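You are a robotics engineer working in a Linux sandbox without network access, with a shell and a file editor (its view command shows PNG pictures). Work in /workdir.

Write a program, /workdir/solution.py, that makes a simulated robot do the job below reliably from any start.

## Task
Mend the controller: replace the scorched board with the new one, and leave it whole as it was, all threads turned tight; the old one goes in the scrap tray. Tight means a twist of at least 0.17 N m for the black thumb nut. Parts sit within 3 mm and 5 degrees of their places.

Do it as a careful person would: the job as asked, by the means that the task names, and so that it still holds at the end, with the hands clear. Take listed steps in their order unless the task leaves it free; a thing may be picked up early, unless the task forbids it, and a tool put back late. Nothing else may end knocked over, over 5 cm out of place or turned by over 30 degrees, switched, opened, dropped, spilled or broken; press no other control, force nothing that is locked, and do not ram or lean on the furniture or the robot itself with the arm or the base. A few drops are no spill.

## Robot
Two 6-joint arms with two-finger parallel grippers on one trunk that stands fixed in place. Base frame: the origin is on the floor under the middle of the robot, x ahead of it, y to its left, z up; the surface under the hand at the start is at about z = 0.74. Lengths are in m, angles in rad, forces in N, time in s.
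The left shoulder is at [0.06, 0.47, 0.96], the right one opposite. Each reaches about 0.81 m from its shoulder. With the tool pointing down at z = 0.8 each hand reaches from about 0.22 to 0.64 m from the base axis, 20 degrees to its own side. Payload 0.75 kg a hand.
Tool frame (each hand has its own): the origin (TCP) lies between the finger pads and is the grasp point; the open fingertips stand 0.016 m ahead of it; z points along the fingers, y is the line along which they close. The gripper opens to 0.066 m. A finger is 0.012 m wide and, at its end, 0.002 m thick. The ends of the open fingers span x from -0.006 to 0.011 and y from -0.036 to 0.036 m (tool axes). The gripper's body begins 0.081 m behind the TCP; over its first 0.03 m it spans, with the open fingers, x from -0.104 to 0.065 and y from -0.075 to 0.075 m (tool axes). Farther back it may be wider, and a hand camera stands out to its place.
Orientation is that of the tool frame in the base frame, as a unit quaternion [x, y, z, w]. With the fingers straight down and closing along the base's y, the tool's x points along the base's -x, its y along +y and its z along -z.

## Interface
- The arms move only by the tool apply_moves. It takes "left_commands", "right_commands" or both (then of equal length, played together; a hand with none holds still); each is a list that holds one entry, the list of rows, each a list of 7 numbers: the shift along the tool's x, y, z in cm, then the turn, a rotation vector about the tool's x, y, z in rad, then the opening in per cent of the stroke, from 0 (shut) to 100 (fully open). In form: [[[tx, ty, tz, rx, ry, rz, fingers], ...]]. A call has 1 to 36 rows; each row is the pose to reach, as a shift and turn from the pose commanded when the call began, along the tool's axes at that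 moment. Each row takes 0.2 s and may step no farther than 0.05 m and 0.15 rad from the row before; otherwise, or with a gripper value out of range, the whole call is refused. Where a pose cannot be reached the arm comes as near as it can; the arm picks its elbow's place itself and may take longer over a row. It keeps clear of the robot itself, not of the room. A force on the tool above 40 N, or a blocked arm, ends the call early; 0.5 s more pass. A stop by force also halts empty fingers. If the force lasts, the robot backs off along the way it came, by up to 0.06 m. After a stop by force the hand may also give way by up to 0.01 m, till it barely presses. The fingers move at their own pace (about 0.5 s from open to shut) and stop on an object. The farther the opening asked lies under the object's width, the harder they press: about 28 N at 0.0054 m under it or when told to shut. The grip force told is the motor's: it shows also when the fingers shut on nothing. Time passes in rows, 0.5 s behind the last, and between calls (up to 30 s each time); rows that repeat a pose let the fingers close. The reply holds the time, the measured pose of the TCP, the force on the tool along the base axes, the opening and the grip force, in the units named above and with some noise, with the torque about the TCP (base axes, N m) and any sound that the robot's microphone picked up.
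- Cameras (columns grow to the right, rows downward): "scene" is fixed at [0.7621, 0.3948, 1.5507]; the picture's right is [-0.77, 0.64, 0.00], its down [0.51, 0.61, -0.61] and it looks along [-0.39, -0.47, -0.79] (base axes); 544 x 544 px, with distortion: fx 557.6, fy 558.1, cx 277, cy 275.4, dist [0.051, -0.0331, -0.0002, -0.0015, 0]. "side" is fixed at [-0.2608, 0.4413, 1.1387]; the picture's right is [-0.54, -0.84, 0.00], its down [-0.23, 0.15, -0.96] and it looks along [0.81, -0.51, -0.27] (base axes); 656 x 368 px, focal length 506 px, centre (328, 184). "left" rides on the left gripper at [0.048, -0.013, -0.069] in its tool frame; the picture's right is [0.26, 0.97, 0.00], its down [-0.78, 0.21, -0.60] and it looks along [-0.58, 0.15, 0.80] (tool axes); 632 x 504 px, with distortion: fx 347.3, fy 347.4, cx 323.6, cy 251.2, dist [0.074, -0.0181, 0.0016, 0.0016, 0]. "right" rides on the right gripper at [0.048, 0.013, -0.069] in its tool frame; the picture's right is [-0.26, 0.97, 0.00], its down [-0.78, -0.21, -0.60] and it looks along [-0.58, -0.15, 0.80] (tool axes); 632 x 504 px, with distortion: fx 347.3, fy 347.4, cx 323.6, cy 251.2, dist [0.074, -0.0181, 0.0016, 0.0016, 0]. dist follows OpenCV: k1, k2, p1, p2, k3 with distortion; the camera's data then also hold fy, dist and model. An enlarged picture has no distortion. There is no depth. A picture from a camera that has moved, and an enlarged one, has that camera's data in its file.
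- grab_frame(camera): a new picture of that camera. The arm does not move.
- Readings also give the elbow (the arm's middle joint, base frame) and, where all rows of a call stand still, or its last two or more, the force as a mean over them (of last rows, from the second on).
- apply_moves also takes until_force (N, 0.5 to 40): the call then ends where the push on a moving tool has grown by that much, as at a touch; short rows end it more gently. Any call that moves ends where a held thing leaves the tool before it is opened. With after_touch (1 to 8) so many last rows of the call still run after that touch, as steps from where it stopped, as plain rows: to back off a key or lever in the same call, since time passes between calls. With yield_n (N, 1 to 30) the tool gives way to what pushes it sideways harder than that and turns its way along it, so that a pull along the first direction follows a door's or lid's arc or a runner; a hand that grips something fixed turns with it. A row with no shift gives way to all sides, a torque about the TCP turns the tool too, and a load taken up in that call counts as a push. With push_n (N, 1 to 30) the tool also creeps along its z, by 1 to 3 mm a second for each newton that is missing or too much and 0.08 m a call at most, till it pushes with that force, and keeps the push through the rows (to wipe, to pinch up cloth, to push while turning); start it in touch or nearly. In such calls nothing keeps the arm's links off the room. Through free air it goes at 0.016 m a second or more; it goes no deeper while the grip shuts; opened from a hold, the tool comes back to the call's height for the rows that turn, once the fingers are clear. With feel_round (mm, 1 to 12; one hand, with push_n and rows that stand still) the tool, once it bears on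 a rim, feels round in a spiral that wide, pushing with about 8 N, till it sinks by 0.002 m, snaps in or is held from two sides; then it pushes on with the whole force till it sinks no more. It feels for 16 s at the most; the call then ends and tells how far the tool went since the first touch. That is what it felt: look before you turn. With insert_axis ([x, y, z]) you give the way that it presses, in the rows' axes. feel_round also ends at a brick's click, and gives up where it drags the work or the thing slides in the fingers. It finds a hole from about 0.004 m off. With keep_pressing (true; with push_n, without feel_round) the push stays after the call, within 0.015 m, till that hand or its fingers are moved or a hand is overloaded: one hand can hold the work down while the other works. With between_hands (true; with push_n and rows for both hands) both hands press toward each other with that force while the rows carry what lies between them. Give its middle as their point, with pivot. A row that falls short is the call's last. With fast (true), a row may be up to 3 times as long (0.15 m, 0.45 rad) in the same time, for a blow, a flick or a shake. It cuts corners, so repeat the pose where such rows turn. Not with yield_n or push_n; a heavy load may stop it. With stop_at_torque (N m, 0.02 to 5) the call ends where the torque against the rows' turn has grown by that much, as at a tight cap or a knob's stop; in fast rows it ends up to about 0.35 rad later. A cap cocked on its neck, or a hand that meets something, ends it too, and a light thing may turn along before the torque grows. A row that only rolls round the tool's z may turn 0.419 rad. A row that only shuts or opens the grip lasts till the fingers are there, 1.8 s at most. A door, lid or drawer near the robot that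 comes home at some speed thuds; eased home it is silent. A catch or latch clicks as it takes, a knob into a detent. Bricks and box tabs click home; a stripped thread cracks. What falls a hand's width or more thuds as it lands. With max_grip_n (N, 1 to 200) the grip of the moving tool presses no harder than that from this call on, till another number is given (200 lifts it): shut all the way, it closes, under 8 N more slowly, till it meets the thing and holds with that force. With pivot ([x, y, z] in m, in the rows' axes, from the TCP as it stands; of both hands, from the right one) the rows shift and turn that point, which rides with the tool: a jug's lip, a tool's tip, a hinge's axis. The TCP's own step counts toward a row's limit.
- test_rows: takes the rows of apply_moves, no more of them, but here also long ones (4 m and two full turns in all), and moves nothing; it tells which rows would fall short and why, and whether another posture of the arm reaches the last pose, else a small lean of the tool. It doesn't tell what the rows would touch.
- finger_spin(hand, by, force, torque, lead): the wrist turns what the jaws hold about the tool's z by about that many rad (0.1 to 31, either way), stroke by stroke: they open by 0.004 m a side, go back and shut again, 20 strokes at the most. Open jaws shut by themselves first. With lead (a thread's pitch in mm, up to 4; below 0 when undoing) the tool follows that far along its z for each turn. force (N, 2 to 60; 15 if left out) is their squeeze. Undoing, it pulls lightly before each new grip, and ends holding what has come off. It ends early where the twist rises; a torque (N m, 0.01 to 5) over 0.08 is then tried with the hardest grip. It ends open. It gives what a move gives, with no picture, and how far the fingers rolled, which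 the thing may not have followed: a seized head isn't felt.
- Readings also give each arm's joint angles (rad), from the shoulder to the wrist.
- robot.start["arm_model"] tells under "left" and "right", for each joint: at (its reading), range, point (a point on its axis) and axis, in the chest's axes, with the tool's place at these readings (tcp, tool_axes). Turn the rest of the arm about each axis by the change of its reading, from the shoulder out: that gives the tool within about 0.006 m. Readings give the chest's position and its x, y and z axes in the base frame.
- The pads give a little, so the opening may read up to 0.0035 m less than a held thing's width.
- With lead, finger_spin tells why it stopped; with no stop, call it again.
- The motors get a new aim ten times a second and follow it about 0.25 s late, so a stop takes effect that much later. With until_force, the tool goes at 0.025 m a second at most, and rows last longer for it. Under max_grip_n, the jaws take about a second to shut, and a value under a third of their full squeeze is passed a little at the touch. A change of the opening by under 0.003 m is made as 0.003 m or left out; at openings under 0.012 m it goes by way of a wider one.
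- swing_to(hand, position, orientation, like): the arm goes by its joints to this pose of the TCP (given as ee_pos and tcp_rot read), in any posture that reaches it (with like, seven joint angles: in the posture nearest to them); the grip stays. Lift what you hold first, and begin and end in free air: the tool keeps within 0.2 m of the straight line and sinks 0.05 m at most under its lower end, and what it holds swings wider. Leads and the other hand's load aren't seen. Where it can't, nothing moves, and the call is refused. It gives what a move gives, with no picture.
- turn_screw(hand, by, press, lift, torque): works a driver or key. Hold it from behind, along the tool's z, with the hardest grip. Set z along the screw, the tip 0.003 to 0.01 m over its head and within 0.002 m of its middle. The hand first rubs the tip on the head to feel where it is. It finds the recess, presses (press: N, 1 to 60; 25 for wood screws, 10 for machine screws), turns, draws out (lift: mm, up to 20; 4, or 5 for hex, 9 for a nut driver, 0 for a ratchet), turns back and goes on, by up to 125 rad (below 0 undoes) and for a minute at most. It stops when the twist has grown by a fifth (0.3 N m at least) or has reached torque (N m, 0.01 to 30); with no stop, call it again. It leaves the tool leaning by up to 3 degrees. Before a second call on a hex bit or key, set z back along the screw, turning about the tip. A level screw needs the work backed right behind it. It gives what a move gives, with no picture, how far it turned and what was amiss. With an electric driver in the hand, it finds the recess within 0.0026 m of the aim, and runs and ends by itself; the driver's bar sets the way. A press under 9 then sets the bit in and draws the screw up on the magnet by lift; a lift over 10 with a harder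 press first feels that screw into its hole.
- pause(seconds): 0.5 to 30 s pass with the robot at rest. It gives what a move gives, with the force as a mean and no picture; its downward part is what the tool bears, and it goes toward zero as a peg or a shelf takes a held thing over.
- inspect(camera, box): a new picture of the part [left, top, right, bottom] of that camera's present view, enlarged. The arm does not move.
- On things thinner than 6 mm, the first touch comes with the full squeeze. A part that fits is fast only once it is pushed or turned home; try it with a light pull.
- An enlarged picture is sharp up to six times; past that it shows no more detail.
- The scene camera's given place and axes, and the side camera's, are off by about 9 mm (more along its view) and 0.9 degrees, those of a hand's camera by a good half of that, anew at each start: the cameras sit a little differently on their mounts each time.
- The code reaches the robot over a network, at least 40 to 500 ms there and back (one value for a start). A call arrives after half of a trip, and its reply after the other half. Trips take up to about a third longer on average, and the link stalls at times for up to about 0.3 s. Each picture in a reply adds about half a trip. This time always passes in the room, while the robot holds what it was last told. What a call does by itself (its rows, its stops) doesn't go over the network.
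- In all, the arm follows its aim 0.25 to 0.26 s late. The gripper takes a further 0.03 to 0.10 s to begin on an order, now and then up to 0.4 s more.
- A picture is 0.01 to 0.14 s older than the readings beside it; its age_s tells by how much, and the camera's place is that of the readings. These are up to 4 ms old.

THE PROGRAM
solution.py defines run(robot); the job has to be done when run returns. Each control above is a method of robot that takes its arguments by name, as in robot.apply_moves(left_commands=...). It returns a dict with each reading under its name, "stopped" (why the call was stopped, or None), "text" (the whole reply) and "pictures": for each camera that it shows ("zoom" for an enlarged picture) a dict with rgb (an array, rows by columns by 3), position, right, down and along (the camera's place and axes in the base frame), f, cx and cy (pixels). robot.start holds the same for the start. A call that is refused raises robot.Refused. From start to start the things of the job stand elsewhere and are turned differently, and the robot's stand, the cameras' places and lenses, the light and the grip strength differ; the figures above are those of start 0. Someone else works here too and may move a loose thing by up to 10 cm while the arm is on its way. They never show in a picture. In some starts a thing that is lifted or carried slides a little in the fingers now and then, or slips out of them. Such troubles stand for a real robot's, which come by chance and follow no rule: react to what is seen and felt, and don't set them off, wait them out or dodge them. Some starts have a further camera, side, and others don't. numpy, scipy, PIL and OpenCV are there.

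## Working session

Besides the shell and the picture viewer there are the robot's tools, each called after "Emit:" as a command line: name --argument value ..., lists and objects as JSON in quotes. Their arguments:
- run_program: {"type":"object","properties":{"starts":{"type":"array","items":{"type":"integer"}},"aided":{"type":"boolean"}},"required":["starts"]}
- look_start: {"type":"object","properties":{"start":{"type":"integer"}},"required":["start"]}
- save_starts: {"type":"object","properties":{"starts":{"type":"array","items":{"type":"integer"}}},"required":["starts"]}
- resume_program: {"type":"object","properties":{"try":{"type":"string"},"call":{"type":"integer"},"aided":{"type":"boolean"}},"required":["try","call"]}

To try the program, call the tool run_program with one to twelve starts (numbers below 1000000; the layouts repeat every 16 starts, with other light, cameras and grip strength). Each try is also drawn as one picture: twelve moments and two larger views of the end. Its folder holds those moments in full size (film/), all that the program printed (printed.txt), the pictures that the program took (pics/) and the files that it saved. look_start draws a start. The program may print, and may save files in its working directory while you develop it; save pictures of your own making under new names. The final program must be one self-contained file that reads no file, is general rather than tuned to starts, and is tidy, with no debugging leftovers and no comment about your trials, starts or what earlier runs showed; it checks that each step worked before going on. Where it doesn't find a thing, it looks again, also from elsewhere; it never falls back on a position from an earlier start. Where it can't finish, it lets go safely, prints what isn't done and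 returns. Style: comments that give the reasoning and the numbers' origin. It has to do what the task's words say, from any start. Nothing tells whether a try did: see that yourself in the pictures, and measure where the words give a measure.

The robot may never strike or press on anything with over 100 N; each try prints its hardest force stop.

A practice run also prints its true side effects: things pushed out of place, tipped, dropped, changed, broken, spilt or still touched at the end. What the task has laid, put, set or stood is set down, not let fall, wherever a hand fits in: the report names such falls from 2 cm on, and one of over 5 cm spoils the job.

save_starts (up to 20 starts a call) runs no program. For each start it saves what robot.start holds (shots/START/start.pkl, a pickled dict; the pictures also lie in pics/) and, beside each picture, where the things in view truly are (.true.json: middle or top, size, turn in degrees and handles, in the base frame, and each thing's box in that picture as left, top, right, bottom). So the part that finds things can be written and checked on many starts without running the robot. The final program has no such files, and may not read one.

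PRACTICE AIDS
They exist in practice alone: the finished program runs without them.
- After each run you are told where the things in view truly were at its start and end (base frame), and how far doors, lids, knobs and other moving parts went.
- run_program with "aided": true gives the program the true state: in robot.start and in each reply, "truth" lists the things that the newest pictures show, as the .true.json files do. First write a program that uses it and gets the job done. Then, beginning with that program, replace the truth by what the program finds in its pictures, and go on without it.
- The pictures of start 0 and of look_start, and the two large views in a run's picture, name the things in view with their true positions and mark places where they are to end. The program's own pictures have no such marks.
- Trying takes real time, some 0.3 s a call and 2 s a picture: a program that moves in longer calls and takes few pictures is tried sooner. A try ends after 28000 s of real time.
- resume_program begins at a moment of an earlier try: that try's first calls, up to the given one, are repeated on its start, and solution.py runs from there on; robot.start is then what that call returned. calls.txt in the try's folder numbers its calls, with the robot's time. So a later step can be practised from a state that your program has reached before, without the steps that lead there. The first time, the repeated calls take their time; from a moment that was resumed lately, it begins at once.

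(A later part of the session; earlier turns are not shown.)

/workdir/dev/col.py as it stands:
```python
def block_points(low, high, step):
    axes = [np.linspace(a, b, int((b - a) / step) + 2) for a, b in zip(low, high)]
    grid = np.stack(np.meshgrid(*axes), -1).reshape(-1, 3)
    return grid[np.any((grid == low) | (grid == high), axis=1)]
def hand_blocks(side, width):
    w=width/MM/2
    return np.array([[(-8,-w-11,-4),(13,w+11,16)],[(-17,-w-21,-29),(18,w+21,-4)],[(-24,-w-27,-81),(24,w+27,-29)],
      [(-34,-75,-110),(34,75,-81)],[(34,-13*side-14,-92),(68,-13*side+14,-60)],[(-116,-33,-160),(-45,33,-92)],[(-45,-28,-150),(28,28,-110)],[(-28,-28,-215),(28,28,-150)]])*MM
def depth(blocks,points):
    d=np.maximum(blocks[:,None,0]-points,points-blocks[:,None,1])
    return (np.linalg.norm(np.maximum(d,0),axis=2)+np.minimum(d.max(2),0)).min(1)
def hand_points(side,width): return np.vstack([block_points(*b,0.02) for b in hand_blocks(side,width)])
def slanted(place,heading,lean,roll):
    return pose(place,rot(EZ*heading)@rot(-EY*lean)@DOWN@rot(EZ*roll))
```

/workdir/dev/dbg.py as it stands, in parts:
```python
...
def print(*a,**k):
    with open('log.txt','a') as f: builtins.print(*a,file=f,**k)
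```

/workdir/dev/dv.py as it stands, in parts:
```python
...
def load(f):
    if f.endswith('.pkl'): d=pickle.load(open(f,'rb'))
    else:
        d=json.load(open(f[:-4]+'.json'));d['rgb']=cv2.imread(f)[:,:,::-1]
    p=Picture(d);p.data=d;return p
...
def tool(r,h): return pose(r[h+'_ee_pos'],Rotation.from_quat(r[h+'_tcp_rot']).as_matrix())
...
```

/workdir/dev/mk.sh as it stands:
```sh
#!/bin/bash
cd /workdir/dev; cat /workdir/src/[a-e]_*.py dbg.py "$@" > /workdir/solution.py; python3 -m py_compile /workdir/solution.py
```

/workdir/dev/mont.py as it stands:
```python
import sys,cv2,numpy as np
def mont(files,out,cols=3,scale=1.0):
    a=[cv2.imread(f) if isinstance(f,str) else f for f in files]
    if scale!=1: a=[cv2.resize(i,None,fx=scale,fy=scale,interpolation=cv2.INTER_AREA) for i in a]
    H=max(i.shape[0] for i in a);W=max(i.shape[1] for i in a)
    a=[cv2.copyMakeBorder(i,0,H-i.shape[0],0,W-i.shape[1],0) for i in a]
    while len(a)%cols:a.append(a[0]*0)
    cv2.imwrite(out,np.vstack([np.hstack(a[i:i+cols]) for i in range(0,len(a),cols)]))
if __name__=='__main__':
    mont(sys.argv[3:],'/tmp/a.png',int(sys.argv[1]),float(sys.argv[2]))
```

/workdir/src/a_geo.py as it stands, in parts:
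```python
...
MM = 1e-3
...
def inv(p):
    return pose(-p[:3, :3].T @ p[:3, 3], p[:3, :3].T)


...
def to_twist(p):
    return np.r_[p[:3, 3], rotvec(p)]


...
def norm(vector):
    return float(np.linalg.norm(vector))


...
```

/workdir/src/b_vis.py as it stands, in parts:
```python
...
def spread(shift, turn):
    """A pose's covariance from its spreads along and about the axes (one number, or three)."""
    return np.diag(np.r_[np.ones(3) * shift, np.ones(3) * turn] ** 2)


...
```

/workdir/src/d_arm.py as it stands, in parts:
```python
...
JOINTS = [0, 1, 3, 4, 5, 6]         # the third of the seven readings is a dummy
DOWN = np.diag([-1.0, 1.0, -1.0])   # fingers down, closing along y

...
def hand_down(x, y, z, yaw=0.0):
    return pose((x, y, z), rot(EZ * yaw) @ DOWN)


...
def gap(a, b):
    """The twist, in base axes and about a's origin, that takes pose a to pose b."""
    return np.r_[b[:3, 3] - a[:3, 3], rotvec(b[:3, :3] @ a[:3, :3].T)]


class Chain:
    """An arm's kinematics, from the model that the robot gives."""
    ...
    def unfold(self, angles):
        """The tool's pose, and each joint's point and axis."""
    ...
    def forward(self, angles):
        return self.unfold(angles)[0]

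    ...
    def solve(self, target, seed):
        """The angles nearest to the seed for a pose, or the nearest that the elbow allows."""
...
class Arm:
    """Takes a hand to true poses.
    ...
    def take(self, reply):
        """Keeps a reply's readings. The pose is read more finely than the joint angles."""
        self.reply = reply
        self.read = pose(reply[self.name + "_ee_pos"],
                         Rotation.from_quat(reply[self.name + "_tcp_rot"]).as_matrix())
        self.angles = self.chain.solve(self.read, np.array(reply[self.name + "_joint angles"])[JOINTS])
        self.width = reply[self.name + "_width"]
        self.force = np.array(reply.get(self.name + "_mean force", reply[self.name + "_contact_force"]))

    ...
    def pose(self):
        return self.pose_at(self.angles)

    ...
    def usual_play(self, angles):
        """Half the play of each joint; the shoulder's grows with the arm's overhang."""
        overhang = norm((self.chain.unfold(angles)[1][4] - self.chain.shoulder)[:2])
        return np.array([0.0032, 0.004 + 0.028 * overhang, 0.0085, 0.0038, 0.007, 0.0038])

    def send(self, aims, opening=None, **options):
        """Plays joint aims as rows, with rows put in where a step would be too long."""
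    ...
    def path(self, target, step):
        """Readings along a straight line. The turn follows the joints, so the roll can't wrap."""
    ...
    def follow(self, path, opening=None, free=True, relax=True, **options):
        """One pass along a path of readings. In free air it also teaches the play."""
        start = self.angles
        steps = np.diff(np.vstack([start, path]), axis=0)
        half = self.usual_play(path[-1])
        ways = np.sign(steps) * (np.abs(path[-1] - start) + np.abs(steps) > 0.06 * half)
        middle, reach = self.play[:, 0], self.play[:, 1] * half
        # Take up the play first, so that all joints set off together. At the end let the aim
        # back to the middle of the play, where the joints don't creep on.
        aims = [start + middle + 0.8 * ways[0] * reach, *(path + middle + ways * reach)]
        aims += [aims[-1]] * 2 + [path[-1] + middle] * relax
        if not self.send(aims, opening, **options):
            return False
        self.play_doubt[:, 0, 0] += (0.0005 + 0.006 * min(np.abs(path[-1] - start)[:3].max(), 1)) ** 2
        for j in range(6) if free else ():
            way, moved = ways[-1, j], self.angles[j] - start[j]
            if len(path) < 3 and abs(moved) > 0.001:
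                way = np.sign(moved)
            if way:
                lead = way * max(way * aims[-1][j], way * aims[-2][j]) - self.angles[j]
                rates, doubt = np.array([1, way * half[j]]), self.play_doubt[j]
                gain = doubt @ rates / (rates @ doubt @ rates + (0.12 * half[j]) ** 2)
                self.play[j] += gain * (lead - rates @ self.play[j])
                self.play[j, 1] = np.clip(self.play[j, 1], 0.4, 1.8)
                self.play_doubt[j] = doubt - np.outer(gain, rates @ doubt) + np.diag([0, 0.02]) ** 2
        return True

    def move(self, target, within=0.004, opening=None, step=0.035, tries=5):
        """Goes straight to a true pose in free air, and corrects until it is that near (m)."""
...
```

```bash
cd /workdir; cat > dev/plot.py <<'E'
import cv2,numpy as np
def plot(series,w=450,h=330,title=''):
    im=np.full((h,w,3),255,np.uint8);A=np.vstack([np.c_[x,y] for x,y in series]);lo,hi=A.min(0),A.max(0);hi=hi+1e-9
    f=lambda x,y:np.c_[30+(np.asarray(x)-lo[0])/(hi[0]-lo[0])*(w-40),h-20-(np.asarray(y)-lo[1])/(hi[1]-lo[1])*(h-40)].astype(np.int32)
    cv2.polylines(im,[f([lo[0],hi[0]],[0,0])],False,(200,200,200));cv2.polylines(im,[f([0,0],[lo[1],hi[1]])],False,(200,200,200))
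    for (x,y),c in zip(series,[(255,0,0),(0,0,255),(0,150,0),(0,0,0),(200,0,200),(0,150,200)]*5):
        P=f(x,y);cv2.polylines(im,[P],False,c,1,cv2.LINE_AA)
        for p in P: cv2.circle(im,tuple(p),2,c,-1)
    cv2.putText(im,'%s x[%.3g,%.3g] y[%.3g,%.3g]'%(title,lo[0],hi[0],lo[1],hi[1]),(5,14),0,0.42,0);return im
E
cat > dev/m11.py <<'E'
from dv import *
from plot import plot
D=pickle.load(open(sorted(glob.glob('../runs/*/hy.pkl'))[-1],'rb'))
ims=[]
for P,(q0,half,L) in D.items():
    A=np.array([l[1] for l in L])*1e3;Q=np.array([l[2] for l in L])*1e3;n=len(L)-20
    ims+=[plot([(A[:n,j],Q[:n,j])],title='q%d'%(j+1)) for j in range(6)]
    print(P,half*1e3)
    for i in range(n-1,len(L)): print('%.1f'%L[i][0],'%5.1f'%(A[i,0]/half[0]/1e3),(A[i]-Q[i]).round(1),L[i][3].round(1))
mont(ims,'/tmp/a.png',3)
E
cd dev; python3 m11.py
```

```text
(0.33, -0.07, 0.92) [ 3.2  17.59  8.5   3.8   7.    3.8 ]
70.6   0.0 [ 0.3  4.7  9.3 10.8 -4.5 -0.3] [-0.3 -1.3  0.7]
71.9   3.0 [ 4.7 13.1  3.2  8.5  4.1  1.1] [0.6 0.5 1.2]
79.8   3.0 [3.  9.5 1.5 9.5 0.6 1.1] [ 0.  -0.4  1. ]
81.1   0.0 [ -3.  -30.9 -10.    2.   -1.2   0.3] [-0.2  0.1 -2.2]
89.0   0.0 [ -3.3 -26.8  -4.8   4.2   0.6  -0.6] [ 0.3  1.  -2. ]
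97.0  -0.6 [ -3.8 -26.   -6.3   7.6   1.9  -4.9] [ 0.7  1.2 -1.8]
98.3  -3.0 [ -8.  -27.9  -8.5   5.8  -5.7  -9.9] [-0.2  1.  -1.9]
106.2  -3.0 [ -7.  -24.8  -2.6   6.3  -4.5 -10.9] [ 0.4  1.1 -1.7]
107.3   3.0 [ 4.  10.7 11.4  8.9  1.1 -1.7] [0.3 0.9 1.6]
108.2   3.0 [ 4.4  9.5 10.   6.6 -0.2 -0.6] [0.6 0.3 1.2]
109.1   3.0 [ 3.8  9.   9.8  7.7 -1.1 -1.5] [ 0.4 -0.   1.2]
110.4  -3.0 [ -3.3 -34.4   5.    5.4 -12.5  -0.9] [ 0.6  1.3 -2.6]
111.3  -3.0 [ -2.5 -31.5   5.2   6.4  -9.9  -0.4] [ 1.1  2.4 -1.6]
112.2  -3.0 [ -3.1 -30.6   4.7   8.2  -9.1  -1.4] [ 1.7  2.4 -1.3]
114.9 -20.0 [ -9.1 -25.5   0.5   6.5 -12.3  -7.2] [-0.1  0.6 -2. ]
116.8 -20.0 [ -9.1 -23.9   1.1   7.6 -11.2  -9.3] [ 0.2  0.7 -1.8]
119.7   0.0 [ 0.5  2.9 11.1  6.2 -5.  -3. ] [-1.2 -2.2  0.3]
121.6   0.0 [ 0.2  2.5 10.6  6.2 -4.2 -3.3] [-1.2 -2.1  0.2]
123.4  20.0 [ 12.5 192.3  39.3  33.4  24.5  22.4] [-1.7 -4.1  5.1]
125.8   0.0 [ -3.3 -27.7 -12.7   2.   -1.7  -2. ] [ 0.4  0.8 -1.9]
127.7   0.0 [ -3.  -26.4 -11.    2.5  -2.   -3.8] [ 0.6  1.2 -1.9]
(0.3, -0.3, 0.9) [ 3.2  12.24  8.5   3.8   7.    3.8 ]
196.4   0.0 [ 1.4 15.6  3.4 -3.1  5.   1. ] [-0.  -0.3  1.5]
197.7   3.0 [ 1.6 15.3  7.9  2.2  8.8 -1.3] [ 0.4 -0.3  1.1]
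205.6   3.0 [ 3.1 13.7  4.1 -1.4  6.5  2.2] [ 0.2 -0.2  1.2]
207.0   0.0 [ -5.1 -15.5  -4.7  -2.3  -3.   -3.7] [-0.4  0.4 -2.3]
214.9   0.0 [ -2.1 -13.2   1.5  -3.9  -3.2   0.1] [ 0.4  0.8 -2. ]
222.8  -0.6 [ -2.5 -13.9   0.6  -2.9  -0.5  -4.5] [ 0.8  0.9 -2.2]
224.1  -3.0 [  0.7 -14.4  -6.9  -9.7   0.1   7.9] [-0.3  0.4 -2.3]
232.0  -3.0 [  1.  -11.4  -2.   -6.7   2.7   4.6] [ 0.4  0.5 -2.1]
233.1   3.0 [ 3.2 12.5 11.6  3.   5.1  3.8] [0.6 0.  0.7]
234.0   3.0 [ 3.7 11.3 10.8  0.2  3.8  5.8] [ 0.5 -0.3  1.3]
234.9   3.0 [ 3.3 11.8  9.4  0.2  4.7  5.5] [0.7 0.2 1.5]
236.0  -3.0 [ -2.9 -17.7  -8.4  -6.7   1.    0.7] [-0.3 -0.8 -2.3]
236.9  -3.0 [ -2.  -16.5  -6.1  -6.1   1.9   3.3] [-0.   0.1 -3. ]
237.8  -3.0 [ -2.  -17.   -4.3  -6.1   0.7   3.3] [ 0.   0.1 -2.7]
240.3 -20.0 [ -5.4  -7.9  -4.6  -8.1 -12.6  -1.1] [ 0.1  0.6 -2. ]
242.2 -20.0 [ -4.4  -7.3  -3.5  -7.5 -12.8  -0.2] [ 0.3  0.6 -1.8]
244.9   0.0 [-1.1 13.8  2.8 -1.1  6.3 -2.6] [ 0.  -0.4  1. ]
246.8   0.0 [-1.3 12.4  3.3 -0.5  4.4 -3.1] [-0.3 -0.3  1. ]
248.5  20.0 [ 0.4 37.3 17.5 11.   8.2  2.6] [ 0.9 -0.2  2.7]
251.2   0.0 [-2.3 -3.8  0.5 -4.5  8.5  4.3] [ 0.   0.4 -2.4]
253.1   0.0 [-1.9 -3.6  3.8 -3.1  6.5  3.9] [ 0.1  0.7 -2.5]
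```

View /tmp/a.png

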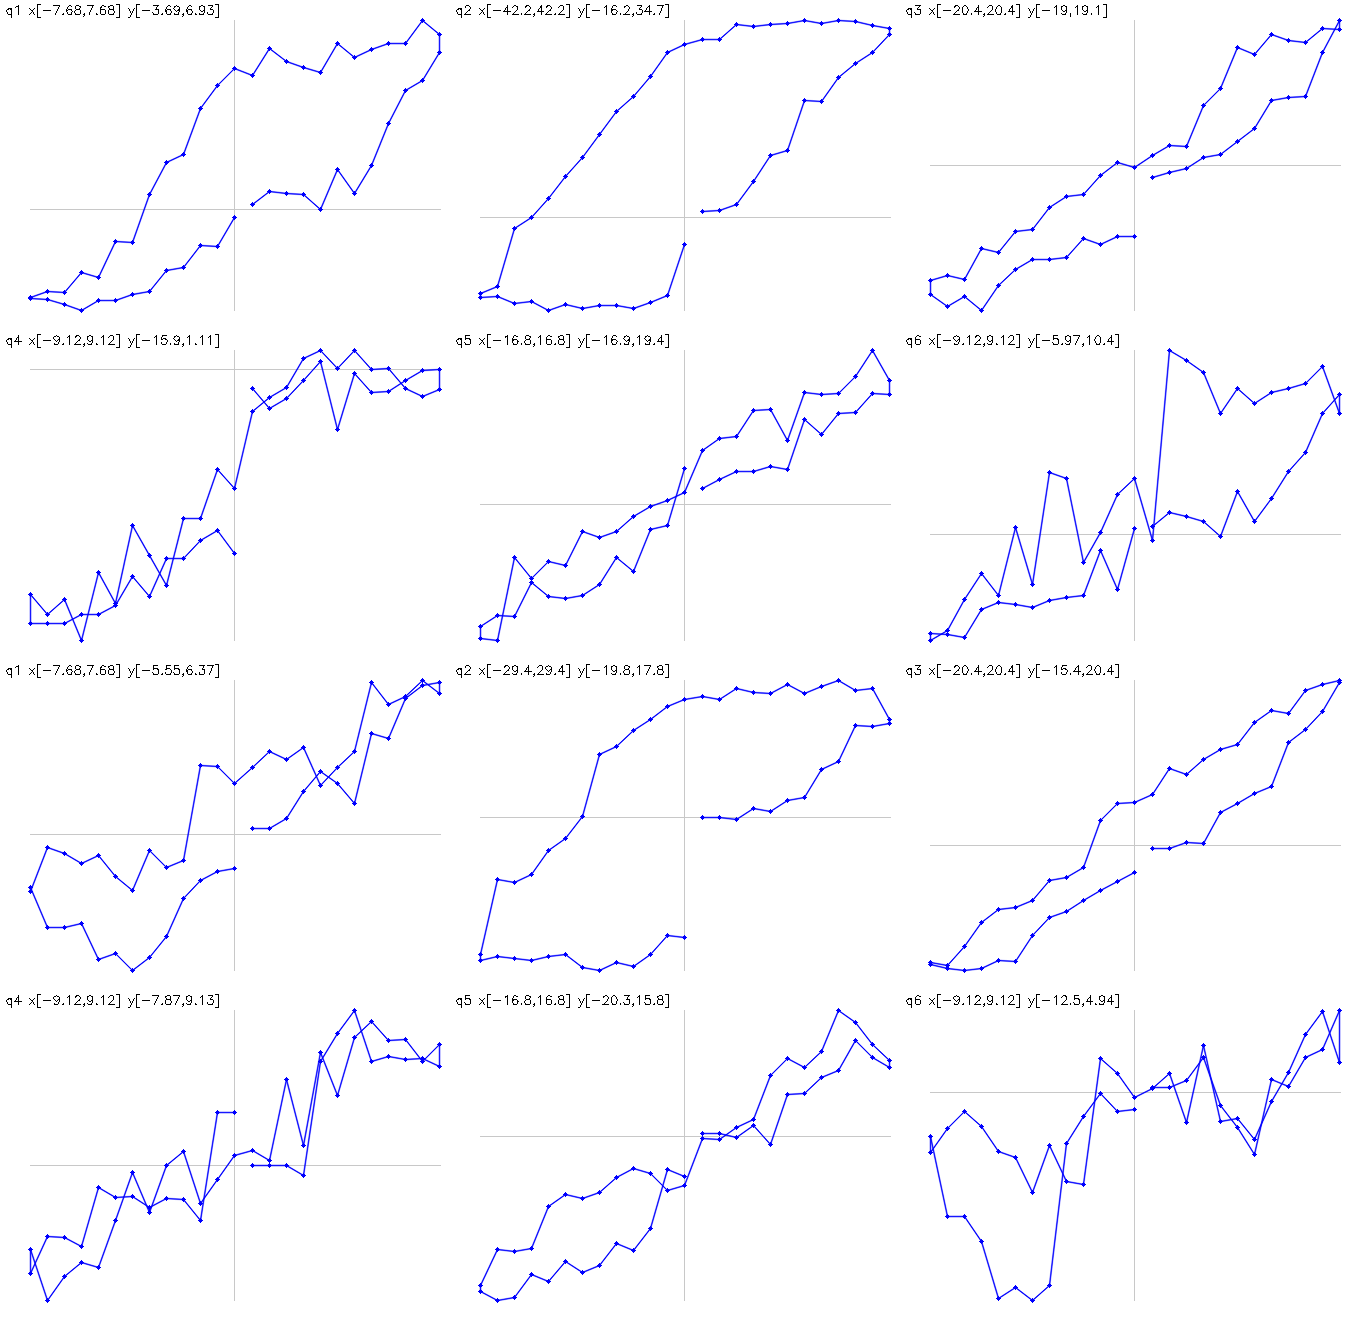

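```bash
cd /workdir/dev; cat > m12.py <<'E'
from dv import *
st=pickle.load(open('../shots/5/start.pkl','rb'))
ch=Chain(st['arm_model']['right'],np.array(st['chest position']))
rows=[];M=[]
for f in sorted(glob.glob('../runs/01[34]_start5/p0*.pkl'))+sorted(glob.glob('../runs/008_start5/p0*.pkl')):
    p=load(f);r=p.data['read']
    if p.data['cam']!='right': continue
    T=tool(r,'right');q=np.array(r['right_joint angles'])[JOINTS];qi=ch.solve(T,q)
    m=inv(T)@p.told;M.append(m)
    qc=ch.solve(p.told@inv(M[0]),q)
    print(f[8:],(qi-q).round(4)*1e3,(qc-q).round(4)*1e3,(to_twist(m@inv(M[0]))*1e3).round(1))
print({k:v for k,v in p.data.items() if k not in('rgb','read','extra')})
E
python3 m12.py
```

```text
013_start5/p037.pkl [ 0.1  1.5 -2.8 -0.9  2.3 -1.1] [ 0.1  1.5 -2.8 -0.9  2.3 -1.1] [-0. -0.  0.  0.  0.  0.]
013_start5/p038.pkl [-0.6 -0.7 -1.5  0.3  1.7  0.4] [-0.5 -0.6 -2.   0.3  2.6  1.1] [ 0.   0.1 -0.1  0.2  0.4  0.7]
013_start5/p039.pkl [-0.6  0.5 -1.3  0.9 -0.6 -1.2] [ 0.6  0.4 -2.7 -1.8  2.4  1.9] [ 0.2  0.  -0.4  2.8  0.4  0.5]
013_start5/p040.pkl [ 0.1 -0.  -0.5  1.9 -0.7 -0.8] [ 1.2  0.4 -2.8 -1.5  3.5  2. ] [ 0.1 -0.1 -0.4  3.6  0.7 -0.1]
013_start5/p041.pkl [ 1.1 -0.2 -0.8 -0.3  0.9 -0.3] [ 1.2 -0.6 -0.2 -0.6  1.5  0.7] [ 0.2 -0.1 -0.1  0.6  0.5  0.6]
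013_start5/p042.pkl [ 0.2  1.6 -0.9  0.7  1.2  1.5] [ 0.7  1.5 -1.3  0.9  2.2  1.6] [ 0.2  0.2 -0.2  0.1  0.5 -0.4]
013_start5/p043.pkl [ 0.3  1.   0.8  0.  -2.1 -0.1] [ 0.8  1.5 -1.6 -1.3  3.   0.8] [ 0.2 -0.1 -0.4  2.4  2.3 -0.3]
013_start5/p044.pkl [-0.6 -1.   0.4  1.4 -0.1  1.2] [ 0.2 -0.3 -1.4 -0.4  3.2  1.8] [ 0.1  0.  -0.1  2.3  1.4 -1.3]
013_start5/p045.pkl [-1.   1.3 -0.8  3.3 -0.5 -2.3] [ 0.3  1.3 -1.3 -0.4  1.1  1.9] [ 0.2 -0.1 -0.1  3.2 -0.3  0.7]
014_start5/p046.pkl [-1.   1.3 -0.8  3.3 -0.5 -2.3] [ 0.4  1.5 -1.9 -0.2  0.9  1.6] [-0.1  0.1 -0.2  2.6 -0.9  0.4]
014_start5/p047.pkl [ 0.6  1.7 -0.6  0.1  1.9  3. ] [ 0.4  1.4 -0.7 -0.2  2.8  1.3] [ 0.1 -0.2 -0.1  0.5  0.5 -1.6]
014_start5/p048.pkl [ 0.2  0.1  0.8 -1.1 -1.2  1.1] [-0.1  1.2 -2.3 -0.   2.6 -0. ] [-0.1  0.2 -0.2  0.1  2.1 -0.3]
014_start5/p049.pkl [ 0.   0.3  0.4 -0.8 -0.9  2.7] [-0.5  0.3 -0.8 -0.3  1.3  1.4] [-0.1 -0.1 -0.3  0.1  1.1 -0.5]
014_start5/p050.pkl [-0.   1.1 -2.  -1.2  0.8  0. ] [ 0.2  0.7 -2.6 -1.1  2.5  0.1] [ 0.1  0.1 -0.3  0.2  0.7 -0.1]
014_start5/p051.pkl [ 0.2  0.9 -1.7 -1.2  0.7  0.2] [ 0.3  1.  -3.5 -1.1  3.7  0.2] [ 0.   0.1 -0.4  0.5  1.2 -0.2]
014_start5/p052.pkl [-0.2  1.6 -1.3  0.1  0.9 -0.8] [ 0.5  1.1 -2.3 -0.6  3.5  1.1] [ 0.2  0.2 -0.4  1.   0.8  0.7]
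014_start5/p053.pkl [-0.3 -0.3  0.2 -0.3 -1.2  1.6] [ 0.8  0.3 -1.  -1.9  1.8  1.9] [ 0.4  0.1 -0.   2.2  1.6 -1.7]
014_start5/p054.pkl [ 0.2  1.8 -2.3 -1.5  2.4  1. ] [ 1.1  1.  -1.6 -1.6  2.7  1.7] [ 0.4  0.3 -0.2  0.2  0.2 -0.3]
014_start5/p055.pkl [-0.4  1.3 -2.5 -0.3  0.4 -2.1] [ 1.3  0.9 -3.  -1.5  2.7  0.3] [ 0.5  0.4 -0.3  1.6  0.8  0. ]
014_start5/p056.pkl [ 0.8  0.5 -2.2 -1.2  1.3 -0.1] [ 0.7  1.1 -4.  -1.7  3.9 -0. ] [-0.1 -0.1 -0.2  0.9  1.  -0.1]
014_start5/p057.pkl [ 0.8 -0.8  0.3 -1.5 -2.   1.7] [ 0.9 -0.4 -1.5 -2.1  2.7  0.8] [ 0.3 -0.2 -0.3  2.   2.7 -1.4]
014_start5/p058.pkl [ 0.9  1.2  0.  -0.4 -0.3  0.6] [ 0.9  0.2 -0.1 -0.6  3.2  0.4] [ 0.4 -0.2 -0.5  1.2  1.9 -0.4]
008_start5/p001.pkl [-0.5  2.5 -2.3  1.4  2.5 -1.3] [ 0.5  2.3 -3.2  0.3  4.3  1.1] [ 0.2  0.2 -0.4  1.2 -0.2  1.1]
008_start5/p002.pkl [ 0.2  1.3 -1.3 -1.3  0.3  0.9] [ 0.2  3.5 -5.7 -0.4  5.1 -1.1] [ 0.1  0.3 -0.2  2.   1.8 -1.8]
008_start5/p003.pkl [ 0.   0.7 -1.8  0.1  0.9 -0.8] [ 0.7  1.2 -3.4  0.1  2.6  0.8] [ 0.   0.3 -0.1  0.4  0.7  0.9]
008_start5/p004.pkl [-0.5  0.4 -3.  -1.1  3.1 -0.6] [-2.3  3.1 -7.6  2.4  3.3  1.7] [1.1 0.7 0.  2.  2.9 5.8]
008_start5/p005.pkl [-0.1  0.3 -0.8 -0.8 -0.5  0.8] [-1.7  3.7 -7.3  3.5  3.3 -2.6] [ 1.1  0.4 -0.1  3.7  1.   0.3]
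008_start5/p006.pkl [-0.8 -0.4 -0.8  0.9  0.1 -3. ] [-2.5  3.4 -8.6  4.2  3.9  3.1] [ 1.3  0.8 -0.3  2.5  1.5  9.3]
008_start5/p007.pkl [-0.3  0.8 -0.  -1.8 -1.2  2.2] [-1.7  4.3 -7.5  3.2  3.5  4.9] [ 1.3  0.3 -0.4  4.2  1.4  6.5]
008_start5/p008.pkl [ 0.4  2.  -2.2 -0.1  1.4 -0.4] [-1.1  4.7 -7.7  3.4  2.6  2.2] [ 1.2  0.7 -0.2  2.   2.8  5.8]
008_start5/p009pull.pkl [-0.5  1.6 -1.6 -0.6  2.2  0. ] [-3.6  3.  -5.5  2.6  1.7 -4.9] [ 1.6  0.2 -0.4  3.9  1.6 -0.3]
008_start5/p010.pkl [ 0.7  1.1  0.4  0.8 -1.4 -1.3] [-1.2  5.  -7.1  3.1  2.9  0.1] [ 1.   1.  -0.2  2.1  0.3  4.3]
008_start5/p011pull.pkl [-1.1 -0.2 -0.6  0.4  0.  -0.1] [-3.3  2.7 -7.5  1.9  2.7 -3.7] [ 1.7 -0.1 -0.5  1.9  0.7 -0.8]
008_start5/p012.pkl [-0.3  0.2 -0.5  0.1 -0.3  0.1] [-2.2  4.5 -8.3  2.7  3.3  3.6] [ 1.2  1.  -0.1  2.1  1.   6.5]
008_start5/p013pull.pkl [ 0.7  0.4 -0.1  0.7 -0.6  0.1] [-2.5  2.  -5.1  3.2  0.9 -4.7] [ 1.6  0.3 -0.6  2.9  1.  -0.3]
008_start5/p014.pkl [-1.6  0.5  0.  -0.1 -1.5 -0.3] [-4.   3.6 -7.1  1.9  3.8 -4.3] [ 1.3  0.2 -0.5  1.1 -1.9 -0.7]
008_start5/p015.pkl [ 0.5  0.2  0.8  0.2 -1.4  1.4] [ 0.6  1.6 -3.4 -0.5  3.1  1. ] [-0.2  0.1 -0.5  1.5  0.9 -0.8]
008_start5/p016.pkl [-1.   0.3 -0.8 -1.3 -0.7 -0.8] [ -2.6   4.7 -10.2   0.7   4.1   8. ] [ 1.1  1.  -0.3  1.7  1.  10.9]
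008_start5/p017.pkl [-1.2  1.3 -0.6  0.1 -2.2 -1.6] [ -2.3   5.6 -10.5   2.5   3.3   2.9] [ 1.2  0.7 -0.5  2.1  1.   6.3]
008_start5/p018.pkl [-0.9  1.6 -1.8 -0.1  1.   0.9] [-2.7  4.7 -8.1  3.8  4.2  3.6] [ 0.8  0.5 -0.1  3.3  1.6  5.8]
008_start5/p019.pkl [-0.7  1.7 -2.   0.1  0.2 -1.7] [-2.   4.4 -8.3  2.4  3.1 -0.2] [ 0.8  0.7 -0.4  1.7  1.6  3.5]
008_start5/p020.pkl [-0.9  0.3 -1.6 -0.5 -0.1 -1.8] [-2.8  3.7 -8.7  2.2  3.8  5.2] [ 0.7  0.8 -0.2  2.4  1.   9.7]
008_start5/p021pull.pkl [-1.5  0.6 -0.2  0.7 -1.6  0. ] [-3.8  2.5 -5.1  1.6  1.6 -2.7] [ 1.   0.6 -0.4  0.8 -0.5 -0.2]
008_start5/p022.pkl [-0.8  0.  -0.9 -0.1  0.3  0.4] [-2.9  3.6 -8.   2.4  3.9  3.2] [ 0.7  1.  -0.2  2.1  1.   5.6]
008_start5/p023pull.pkl [-0.5 -0.3 -2.1  0.   0.   0.6] [-3.5  2.6 -7.2  2.8  0.5 -2.9] [ 1.5  0.4 -0.   3.2  0.6  0.4]
008_start5/p024.pkl [-0.5  0.   0.3  1.4 -0.5 -1. ] [-2.   3.3 -6.9  4.1  4.6  2.1] [ 0.6  0.6 -0.3  2.8  0.1  5.4]
008_start5/p025pull.pkl [ 1.   1.8 -2.   0.6  1.7  1.7] [-2.   3.  -5.1  3.7  0.6 -3.5] [ 1.3  0.4 -0.3  3.9  1.5 -1.2]
008_start5/p026.pkl [-0.2  0.7  0.5  1.3 -0.2 -0.5] [-3.   3.6 -5.5  3.2  4.8 -2.7] [ 0.9  0.8 -0.2  0.9 -2.6  1.2]
{'position': array([0.33, 0.01, 0.94]), 'right': array([ 0.39, -0.92, -0.02]), 'down': array([-0.72, -0.32,  0.62]), 'along': array([-0.57, -0.23, -0.79]), 'f': 347.3, 'cx': 323.6, 'cy': 251.2, 'fy': 347.4, 'dist': array([ 0.07, -0.02,  0.  ,  0.  ,  0.  ]), 'model': 'radial', 'age_s': 0.049, 'cam': 'right', 'box': None}
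```

```bash
cd /workdir/dev; cat > m12.py <<'E'
from dv import *
st=pickle.load(open('../shots/5/start.pkl','rb'))
ch=Chain(st['arm_model']['right'],np.array(st['chest position']))
R=[]
for f in sorted(glob.glob('../runs/01[0234]_start5/p0*.pkl')):
    d=pickle.load(open(f,'rb'));r=d['read']
    if d['cam']!='right': continue
    T=tool(r,'right');q=np.array(r['right_joint angles'])[JOINTS]
    R.append(gap(ch.forward(q),T)*1e3);print(q,R[-1].round(2))
print(np.mean(R,0),np.std(R,0))
print(np.array(st['arm_model']['right']['point']).tolist(),st['arm_model']['right']['tcp'],st['arm_model']['right']['axis'])
E
python3 m12.py
```

```text
[0.95 0.49 1.52 0.04 1.14 0.47] [ 0.36  0.69  0.56  1.86 -2.29  0.72]
[0.95 0.54 1.55 0.04 1.05 0.47] [ 0.19 -0.22 -0.47 -1.48  0.36  1.2 ]
[0.95 0.6  1.57 0.04 0.97 0.47] [-0.38  0.24 -0.06 -1.7   0.73 -0.57]
[0.9  0.45 1.57 0.02 1.14 0.47] [ 0.11  0.02 -0.16 -0.69  1.84 -0.63]
[0.95 0.54 1.55 0.04 1.05 0.47] [ 0.1   0.36 -0.41 -0.88  0.42 -0.85]
[0.95 0.59 1.57 0.04 0.97 0.46] [-0.33  0.21 -0.37 -0.23  2.62  0.41]
[0.95 0.53 1.55 0.04 1.1  0.47] [ 0.27  0.22  0.06 -1.17 -0.07  1.75]
[0.95 0.52 1.58 0.04 1.06 0.48] [ 0.33  0.08  0.7   0.51 -0.03 -1.05]
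[0.95 0.52 1.59 0.05 1.04 0.48] [ 0.4   0.37  0.1   1.65 -0.22  0.14]
[0.95 0.53 1.59 0.04 1.04 0.47] [-0.1   0.46  0.14  1.92  0.62 -0.15]
[0.95 0.53 1.59 0.04 1.03 0.48] [-0.32  0.35  0.26 -0.12 -0.19  1.55]
[0.95 0.53 1.59 0.04 1.02 0.48] [-0.23  0.02 -0.49 -1.25  1.61 -1.63]
[0.95 0.54 1.6  0.05 1.01 0.48] [-0.13  0.06 -0.69  0.14 -0.15  0.3 ]
[0.95 0.57 1.61 0.05 0.95 0.48] [ 0.05  0.    0.36  1.18  0.53 -2.58]
[0.95 0.57 1.61 0.05 0.95 0.48] [ 0.07  0.2  -0.41  1.54  2.12 -0.61]
[0.95 0.57 1.61 0.05 0.95 0.48] [ 0.07  0.2  -0.41  1.54  2.12 -0.61]
[0.95 0.57 1.61 0.05 0.94 0.48] [-0.46 -0.15 -0.62 -2.36  1.9  -2.4 ]
[0.95 0.57 1.62 0.05 0.94 0.48] [ 0.05 -0.1  -0.22 -0.22 -0.94 -0.3 ]
[0.95 0.57 1.62 0.05 0.93 0.48] [ 0.08 -0.07 -0.23 -0.25 -0.56 -2.24]
[0.95 0.57 1.62 0.05 0.95 0.48] [ 0.4   0.23 -0.01 -0.44 -0.82  0.65]
[0.95 0.57 1.62 0.05 0.95 0.48] [ 0.3   0.23 -0.01 -0.44 -0.82  0.65]
[0.95 0.57 1.61 0.05 0.96 0.48] [ 0.07  0.02 -0.4  -0.88  0.77  0.58]
[0.95 0.57 1.61 0.05 0.96 0.48] [ 0.29  0.08  0.1   0.86 -1.02 -1.74]
[0.95 0.57 1.61 0.05 0.97 0.48] [ 0.19 -0.02 -0.27 -2.27  0.15  0.13]
[0.95 0.57 1.61 0.05 0.98 0.49] [ 0.54  0.39  0.01  0.57 -0.65  1.92]
[0.95 0.57 1.61 0.05 0.99 0.49] [ 0.12  0.47  0.28 -0.26 -0.97  1.69]
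[0.95 0.57 1.61 0.05 0.99 0.48] [ 0.14  0.38  0.26  1.21 -2.48 -0.11]
[0.95 0.57 1.61 0.05 1.   0.48] [-0.35  0.07 -0.57 -1.03  0.29  0.52]
[ 0.07  0.17 -0.11 -0.1   0.17 -0.12] [0.26 0.21 0.36 1.21 1.24 1.22]
[[0.06, -0.47, -0.048], [0.06, -0.47, 0.0], [0.06, -0.47, 0.0], [0.145, -0.3954, 0.2842], [0.2946, -0.2641, 0.265], [0.3694, -0.1984, 0.2554], [0.3684, -0.1992, 0.1506]] [0.3676, -0.1999, 0.0556] [[0.0, 0.0, 1.0], [-0.6597, 0.7516, 0.0], [0.0, 0.0, 0.0], [-0.6597, 0.7516, 0.0], [0.7481, 0.6566, -0.096], [-0.6596, 0.7516, 0.0006], [-0.0093, -0.0073, -0.9999]]
```

```bash
cd /workdir; python3 - <<'E'
s=open('src/d_arm.py').read()
old=s[s.index('        """Keeps a reply\'s readings.'):s.index('        self.width = reply[self.name + "_width"]')]
new='''        """Keeps a reply's readings. The joints' angles are refined by the pose, each weighed
        by its noise: 0.12 mm and 1.2 mrad for the pose, 0.6 mrad for an angle."""
        self.reply = reply
        self.read = pose(reply[self.name + "_ee_pos"],
                         Rotation.from_quat(reply[self.name + "_tcp_rot"]).as_matrix())
        angles = np.array(reply[self.name + "_joint angles"])[JOINTS]
        tool, rates = self.chain.rates(angles)
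        noise = rates @ rates.T * 0.6e-3 ** 2 + spread(0.12 * MM, 1.2e-3)
        self.angles = angles + 0.6e-3 ** 2 * rates.T @ np.linalg.solve(noise, gap(tool, self.read))
'''
open('src/d_arm.py','w').write(s.replace(old,new))
E
cat > dev/e12.py <<'E'
def run(robot):
    out={}
    a=Arm(robot,'right')
    a.move(hand_down(0.3,-0.3,0.95),0.003);q0=a.angles.copy();half=a.usual_play(q0)
    for j in range(6):
        L=[]
        for k in np.r_[np.arange(0.25,3.1,0.25),np.arange(2.75,-3.1,-0.25),np.arange(-2.75,0.1,0.25)]:
            aim=q0+k*half*np.eye(6)[j];a.send([aim]*2);L.append((a.reply['t'],aim-q0,a.angles-q0,a.force,np.array(a.reply['right_moment'])))
        out[j]=L
    pickle.dump(out,open('hy.pkl','wb'))
E
dev/mk.sh xw.py col.py e12.py; cat > dev/m11.py <<'E'
from dv import *
from plot import plot
D=pickle.load(open(sorted(glob.glob('../runs/*/hy.pkl'))[-1],'rb'))
ims=[]
for j,L in D.items():
    A=np.array([l[1] for l in L])*1e3;Q=np.array([l[2] for l in L])*1e3
    ims+=[plot([(np.arange(len(A)),Q[:,k]-Q[0,k]*(k!=j)) for k in range(6)]+[(np.arange(len(A)),A[:,j])],600,420,title='q%d'%(j+1))]
mont(ims,'/tmp/a.png',3)
E
```

```text
(no output)
```

Emit:
run_program --starts '[5]' --aided true

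```text
start 5: the program ran to its end; ended at 320 s after 289 calls; force stops 0; side effects: none; picture: runs/016_start5/film.png
truly, at the start (base frame, m): controller base middle [0.311, -0.047, 0.78], turned -66.0 degrees; fan hood middle [0.311, -0.047, 0.791], turned -66.0 degrees; board middle [0.425, -0.197, 0.773], turned -97.0 degrees; black thumb nut middle [0.285, 0.011, 0.821], turned -66.0 degrees; black thumb nut middle [0.336, -0.105, 0.821], turned -66.0 degrees; scrap top [0.395, 0.23, 0.744], turned -90.0 degrees; scrap tray middle [0.395, 0.23, 0.754], turned -90.0 degrees; card rest middle [0.425, -0.194, 0.751], turned -97.0 degrees; controller leaflet middle [0.635, 0.075, 0.873], turned -105.0 degrees
truly, at the end (base frame, m): controller base middle [0.311, -0.047, 0.78], turned -66.0 degrees; fan hood middle [0.311, -0.047, 0.791], turned -66.0 degrees; board middle [0.425, -0.197, 0.773], turned -97.0 degrees; black thumb nut middle [0.285, 0.011, 0.821], turned -66.0 degrees; black thumb nut middle [0.336, -0.105, 0.821], turned -66.0 degrees; scrap top [0.395, 0.23, 0.744], turned -90.0 degrees; card rest middle [0.425, -0.194, 0.751], turned -97.0 degrees; scrap tray middle [0.395, 0.23, 0.754], turned -90.0 degrees; controller leaflet middle [0.635, 0.075, 0.873], turned -105.0 degrees
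```

```bash
cd /workdir/dev; python3 m11.py
```

```text
(no output)
```

View /tmp/a.png

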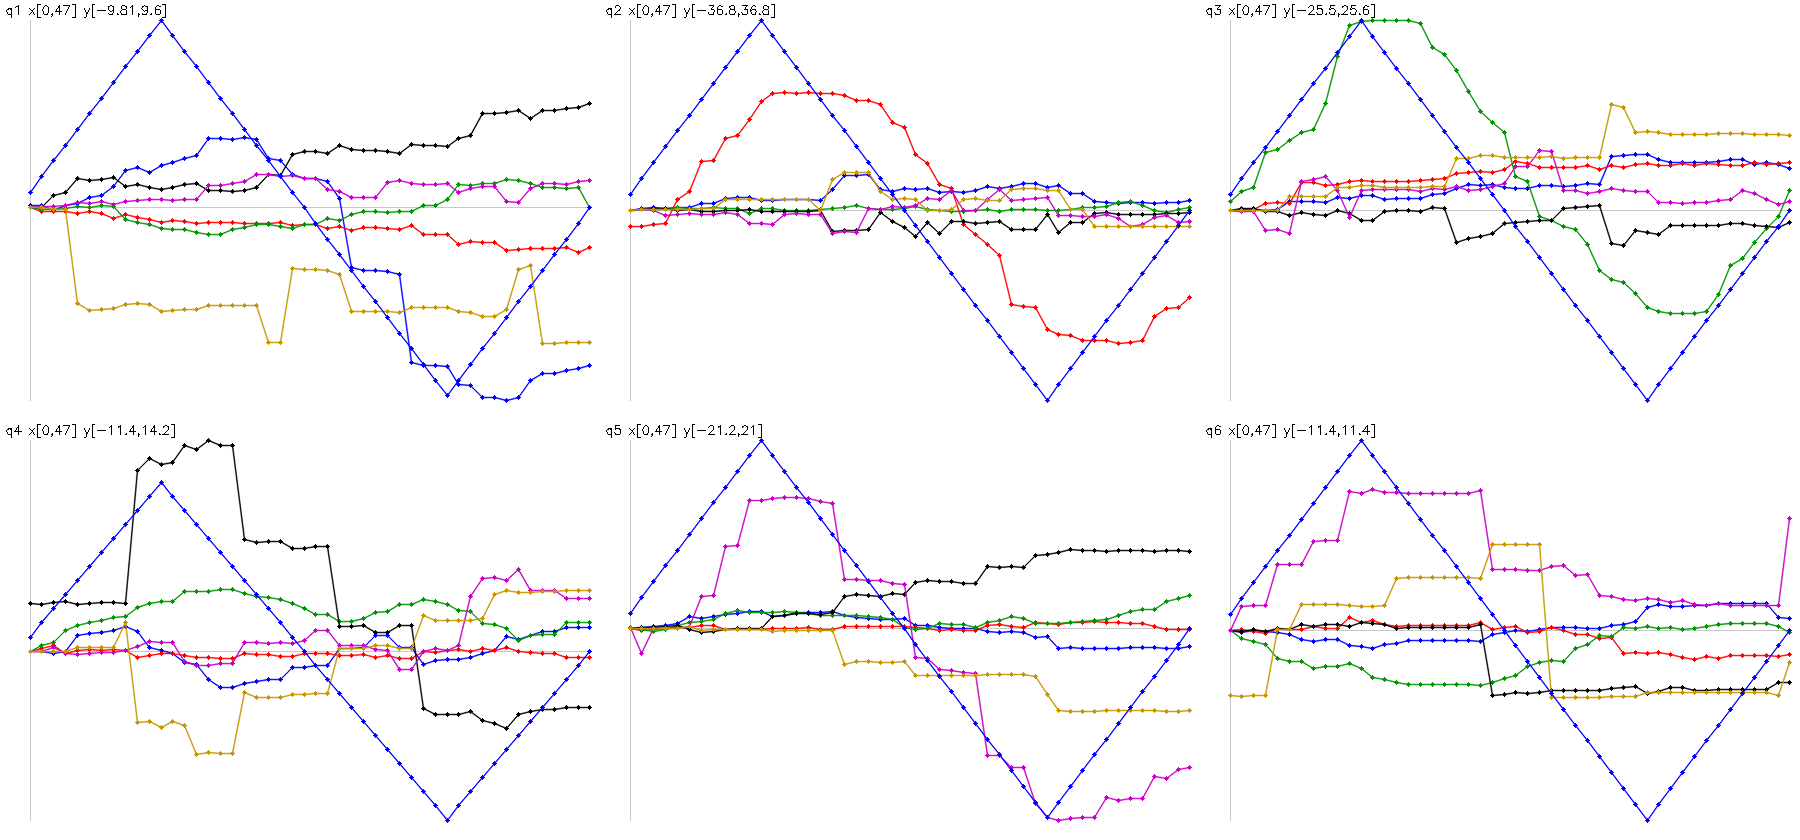

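```bash
cd /workdir; sed -i 's/a.send(\[aim\]\*2)/a.send([aim+0.025*np.eye(6)[5],aim])/' dev/e12.py; dev/mk.sh xw.py col.py e12.py
```

```text
(no output)
```

Emit:
run_program --starts '[5]' --aided true

```text
start 5: the program ran to its end; ended at 323 s after 289 calls; force stops 0; side effects: none; picture: runs/017_start5/film.png
truly, at the start (base frame, m): controller base middle [0.311, -0.047, 0.78], turned -66.0 degrees; fan hood middle [0.311, -0.047, 0.791], turned -66.0 degrees; board middle [0.425, -0.197, 0.773], turned -97.0 degrees; black thumb nut middle [0.285, 0.011, 0.821], turned -66.0 degrees; black thumb nut middle [0.336, -0.105, 0.821], turned -66.0 degrees; scrap top [0.395, 0.23, 0.744], turned -90.0 degrees; scrap tray middle [0.395, 0.23, 0.754], turned -90.0 degrees; card rest middle [0.425, -0.194, 0.751], turned -97.0 degrees; controller leaflet middle [0.635, 0.075, 0.873], turned -105.0 degrees
truly, at the end (base frame, m): controller base middle [0.311, -0.047, 0.78], turned -66.0 degrees; fan hood middle [0.311, -0.047, 0.791], turned -66.0 degrees; board middle [0.425, -0.197, 0.773], turned -97.0 degrees; black thumb nut middle [0.285, 0.011, 0.821], turned -66.0 degrees; black thumb nut middle [0.336, -0.105, 0.821], turned -66.0 degrees; scrap top [0.395, 0.23, 0.744], turned -90.0 degrees; card rest middle [0.425, -0.194, 0.751], turned -97.0 degrees; scrap tray middle [0.395, 0.23, 0.754], turned -90.0 degrees; controller leaflet middle [0.635, 0.075, 0.873], turned -105.0 degrees
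```

```bash
cd /workdir/dev; python3 m11.py
```

```text
(no output)
```

View /tmp/a.png

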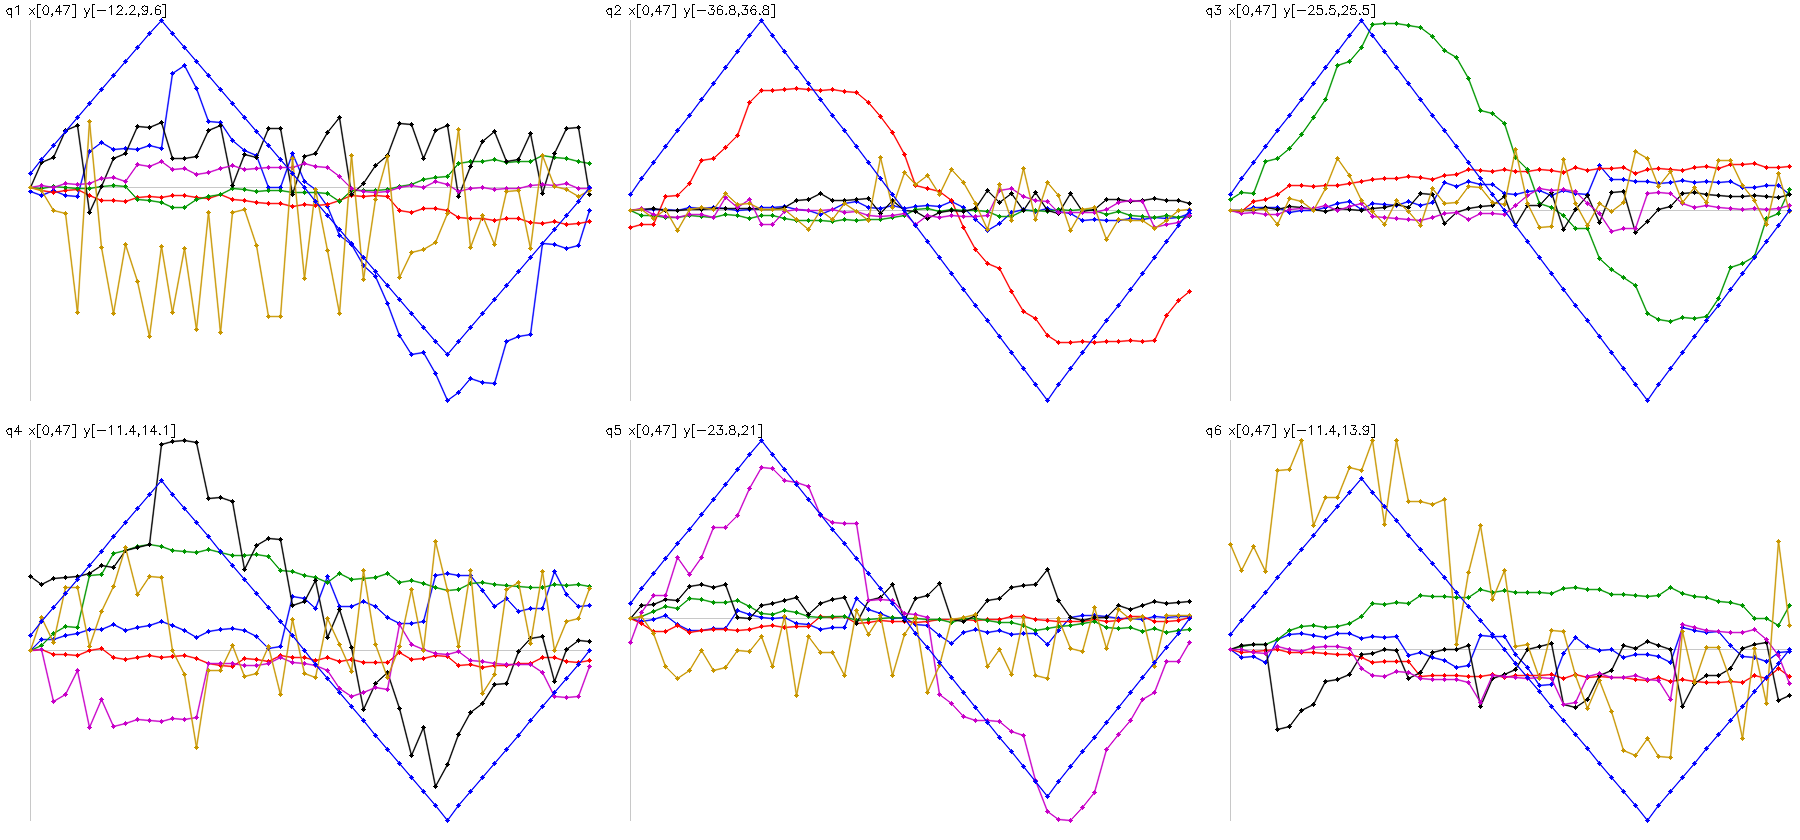

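```bash
cd /workdir; python3 - <<'E'
s=open('src/d_arm.py').read()
s=s.replace("gain = doubt @ rates / (rates @ doubt @ rates + (0.12 * half[j]) ** 2)","gain = doubt @ rates / (rates @ doubt @ rates + JITTER[j] ** 2)")
s=s.replace("DOWN = np.diag","JITTER = np.array([1.2, 1.5, 2, 3, 3, 3]) * 1e-3    # chance error of a joint's resting place\nDOWN = np.diag")
open('src/d_arm.py','w').write(s)
E
cat > dev/e13.py <<'E'
def run(robot):
    a=Arm(robot,'right');b=Arm(robot,'left');b.move(hand_down(0.3,0.3,1.0),0.03)
    send0=a.send
    for name,pl,flick in(('A',[0.0032,0.0085,0.0038,0.007,0.0038],0),('B',[0.002,0.005,0.0015,0.003,0.0015],0),('C',[0.0015,0.004,0.001,0.002,0.001],0.012),('D',[0.002,0.005,0.003,0.004,0.003],0)):
        def up(angles):
            o=norm((a.chain.unfold(angles)[1][4]-a.chain.shoulder)[:2]);return np.array([pl[0],0.004+0.028*o,*pl[1:]])
        a.usual_play=up;a.play[:,1]=1;a.play_doubt[:,1,1]=0.2**2
        a.send=lambda aims,*x,**k:send0([q+flick*(-1)**i*(i<len(aims)-1)*np.eye(6)[5] for i,q in enumerate(aims)],*x,**k)
        rg=np.random.default_rng(1);E={}
        for n in range(8):
            P=np.array([0.33,-0.09,0.93])+rg.normal(0,0.012,3)
            for tag,dz,st in(('far',0,0.035),('d30',-0.03,0.035),('fix',0,0.035),('fix2',0,0.035),('d4',-0.004,0.001),('d4b',-0.004,0.035)):
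                P[2]+=dz;T=hand_down(*P,0.3);a.follow(a.path(T,st));E.setdefault(tag,[]).append(gap(a.pose,T)*1e3)
        print(name,a.play.T[0]*1e3,a.play.T[1])
        for k,v in E.items(): print('  ',k,np.sqrt(np.mean(np.square(v),0)),'mean',np.mean(v,0)[:3])
E
dev/mk.sh xw.py col.py e13.py
```

```text
(no output)
```

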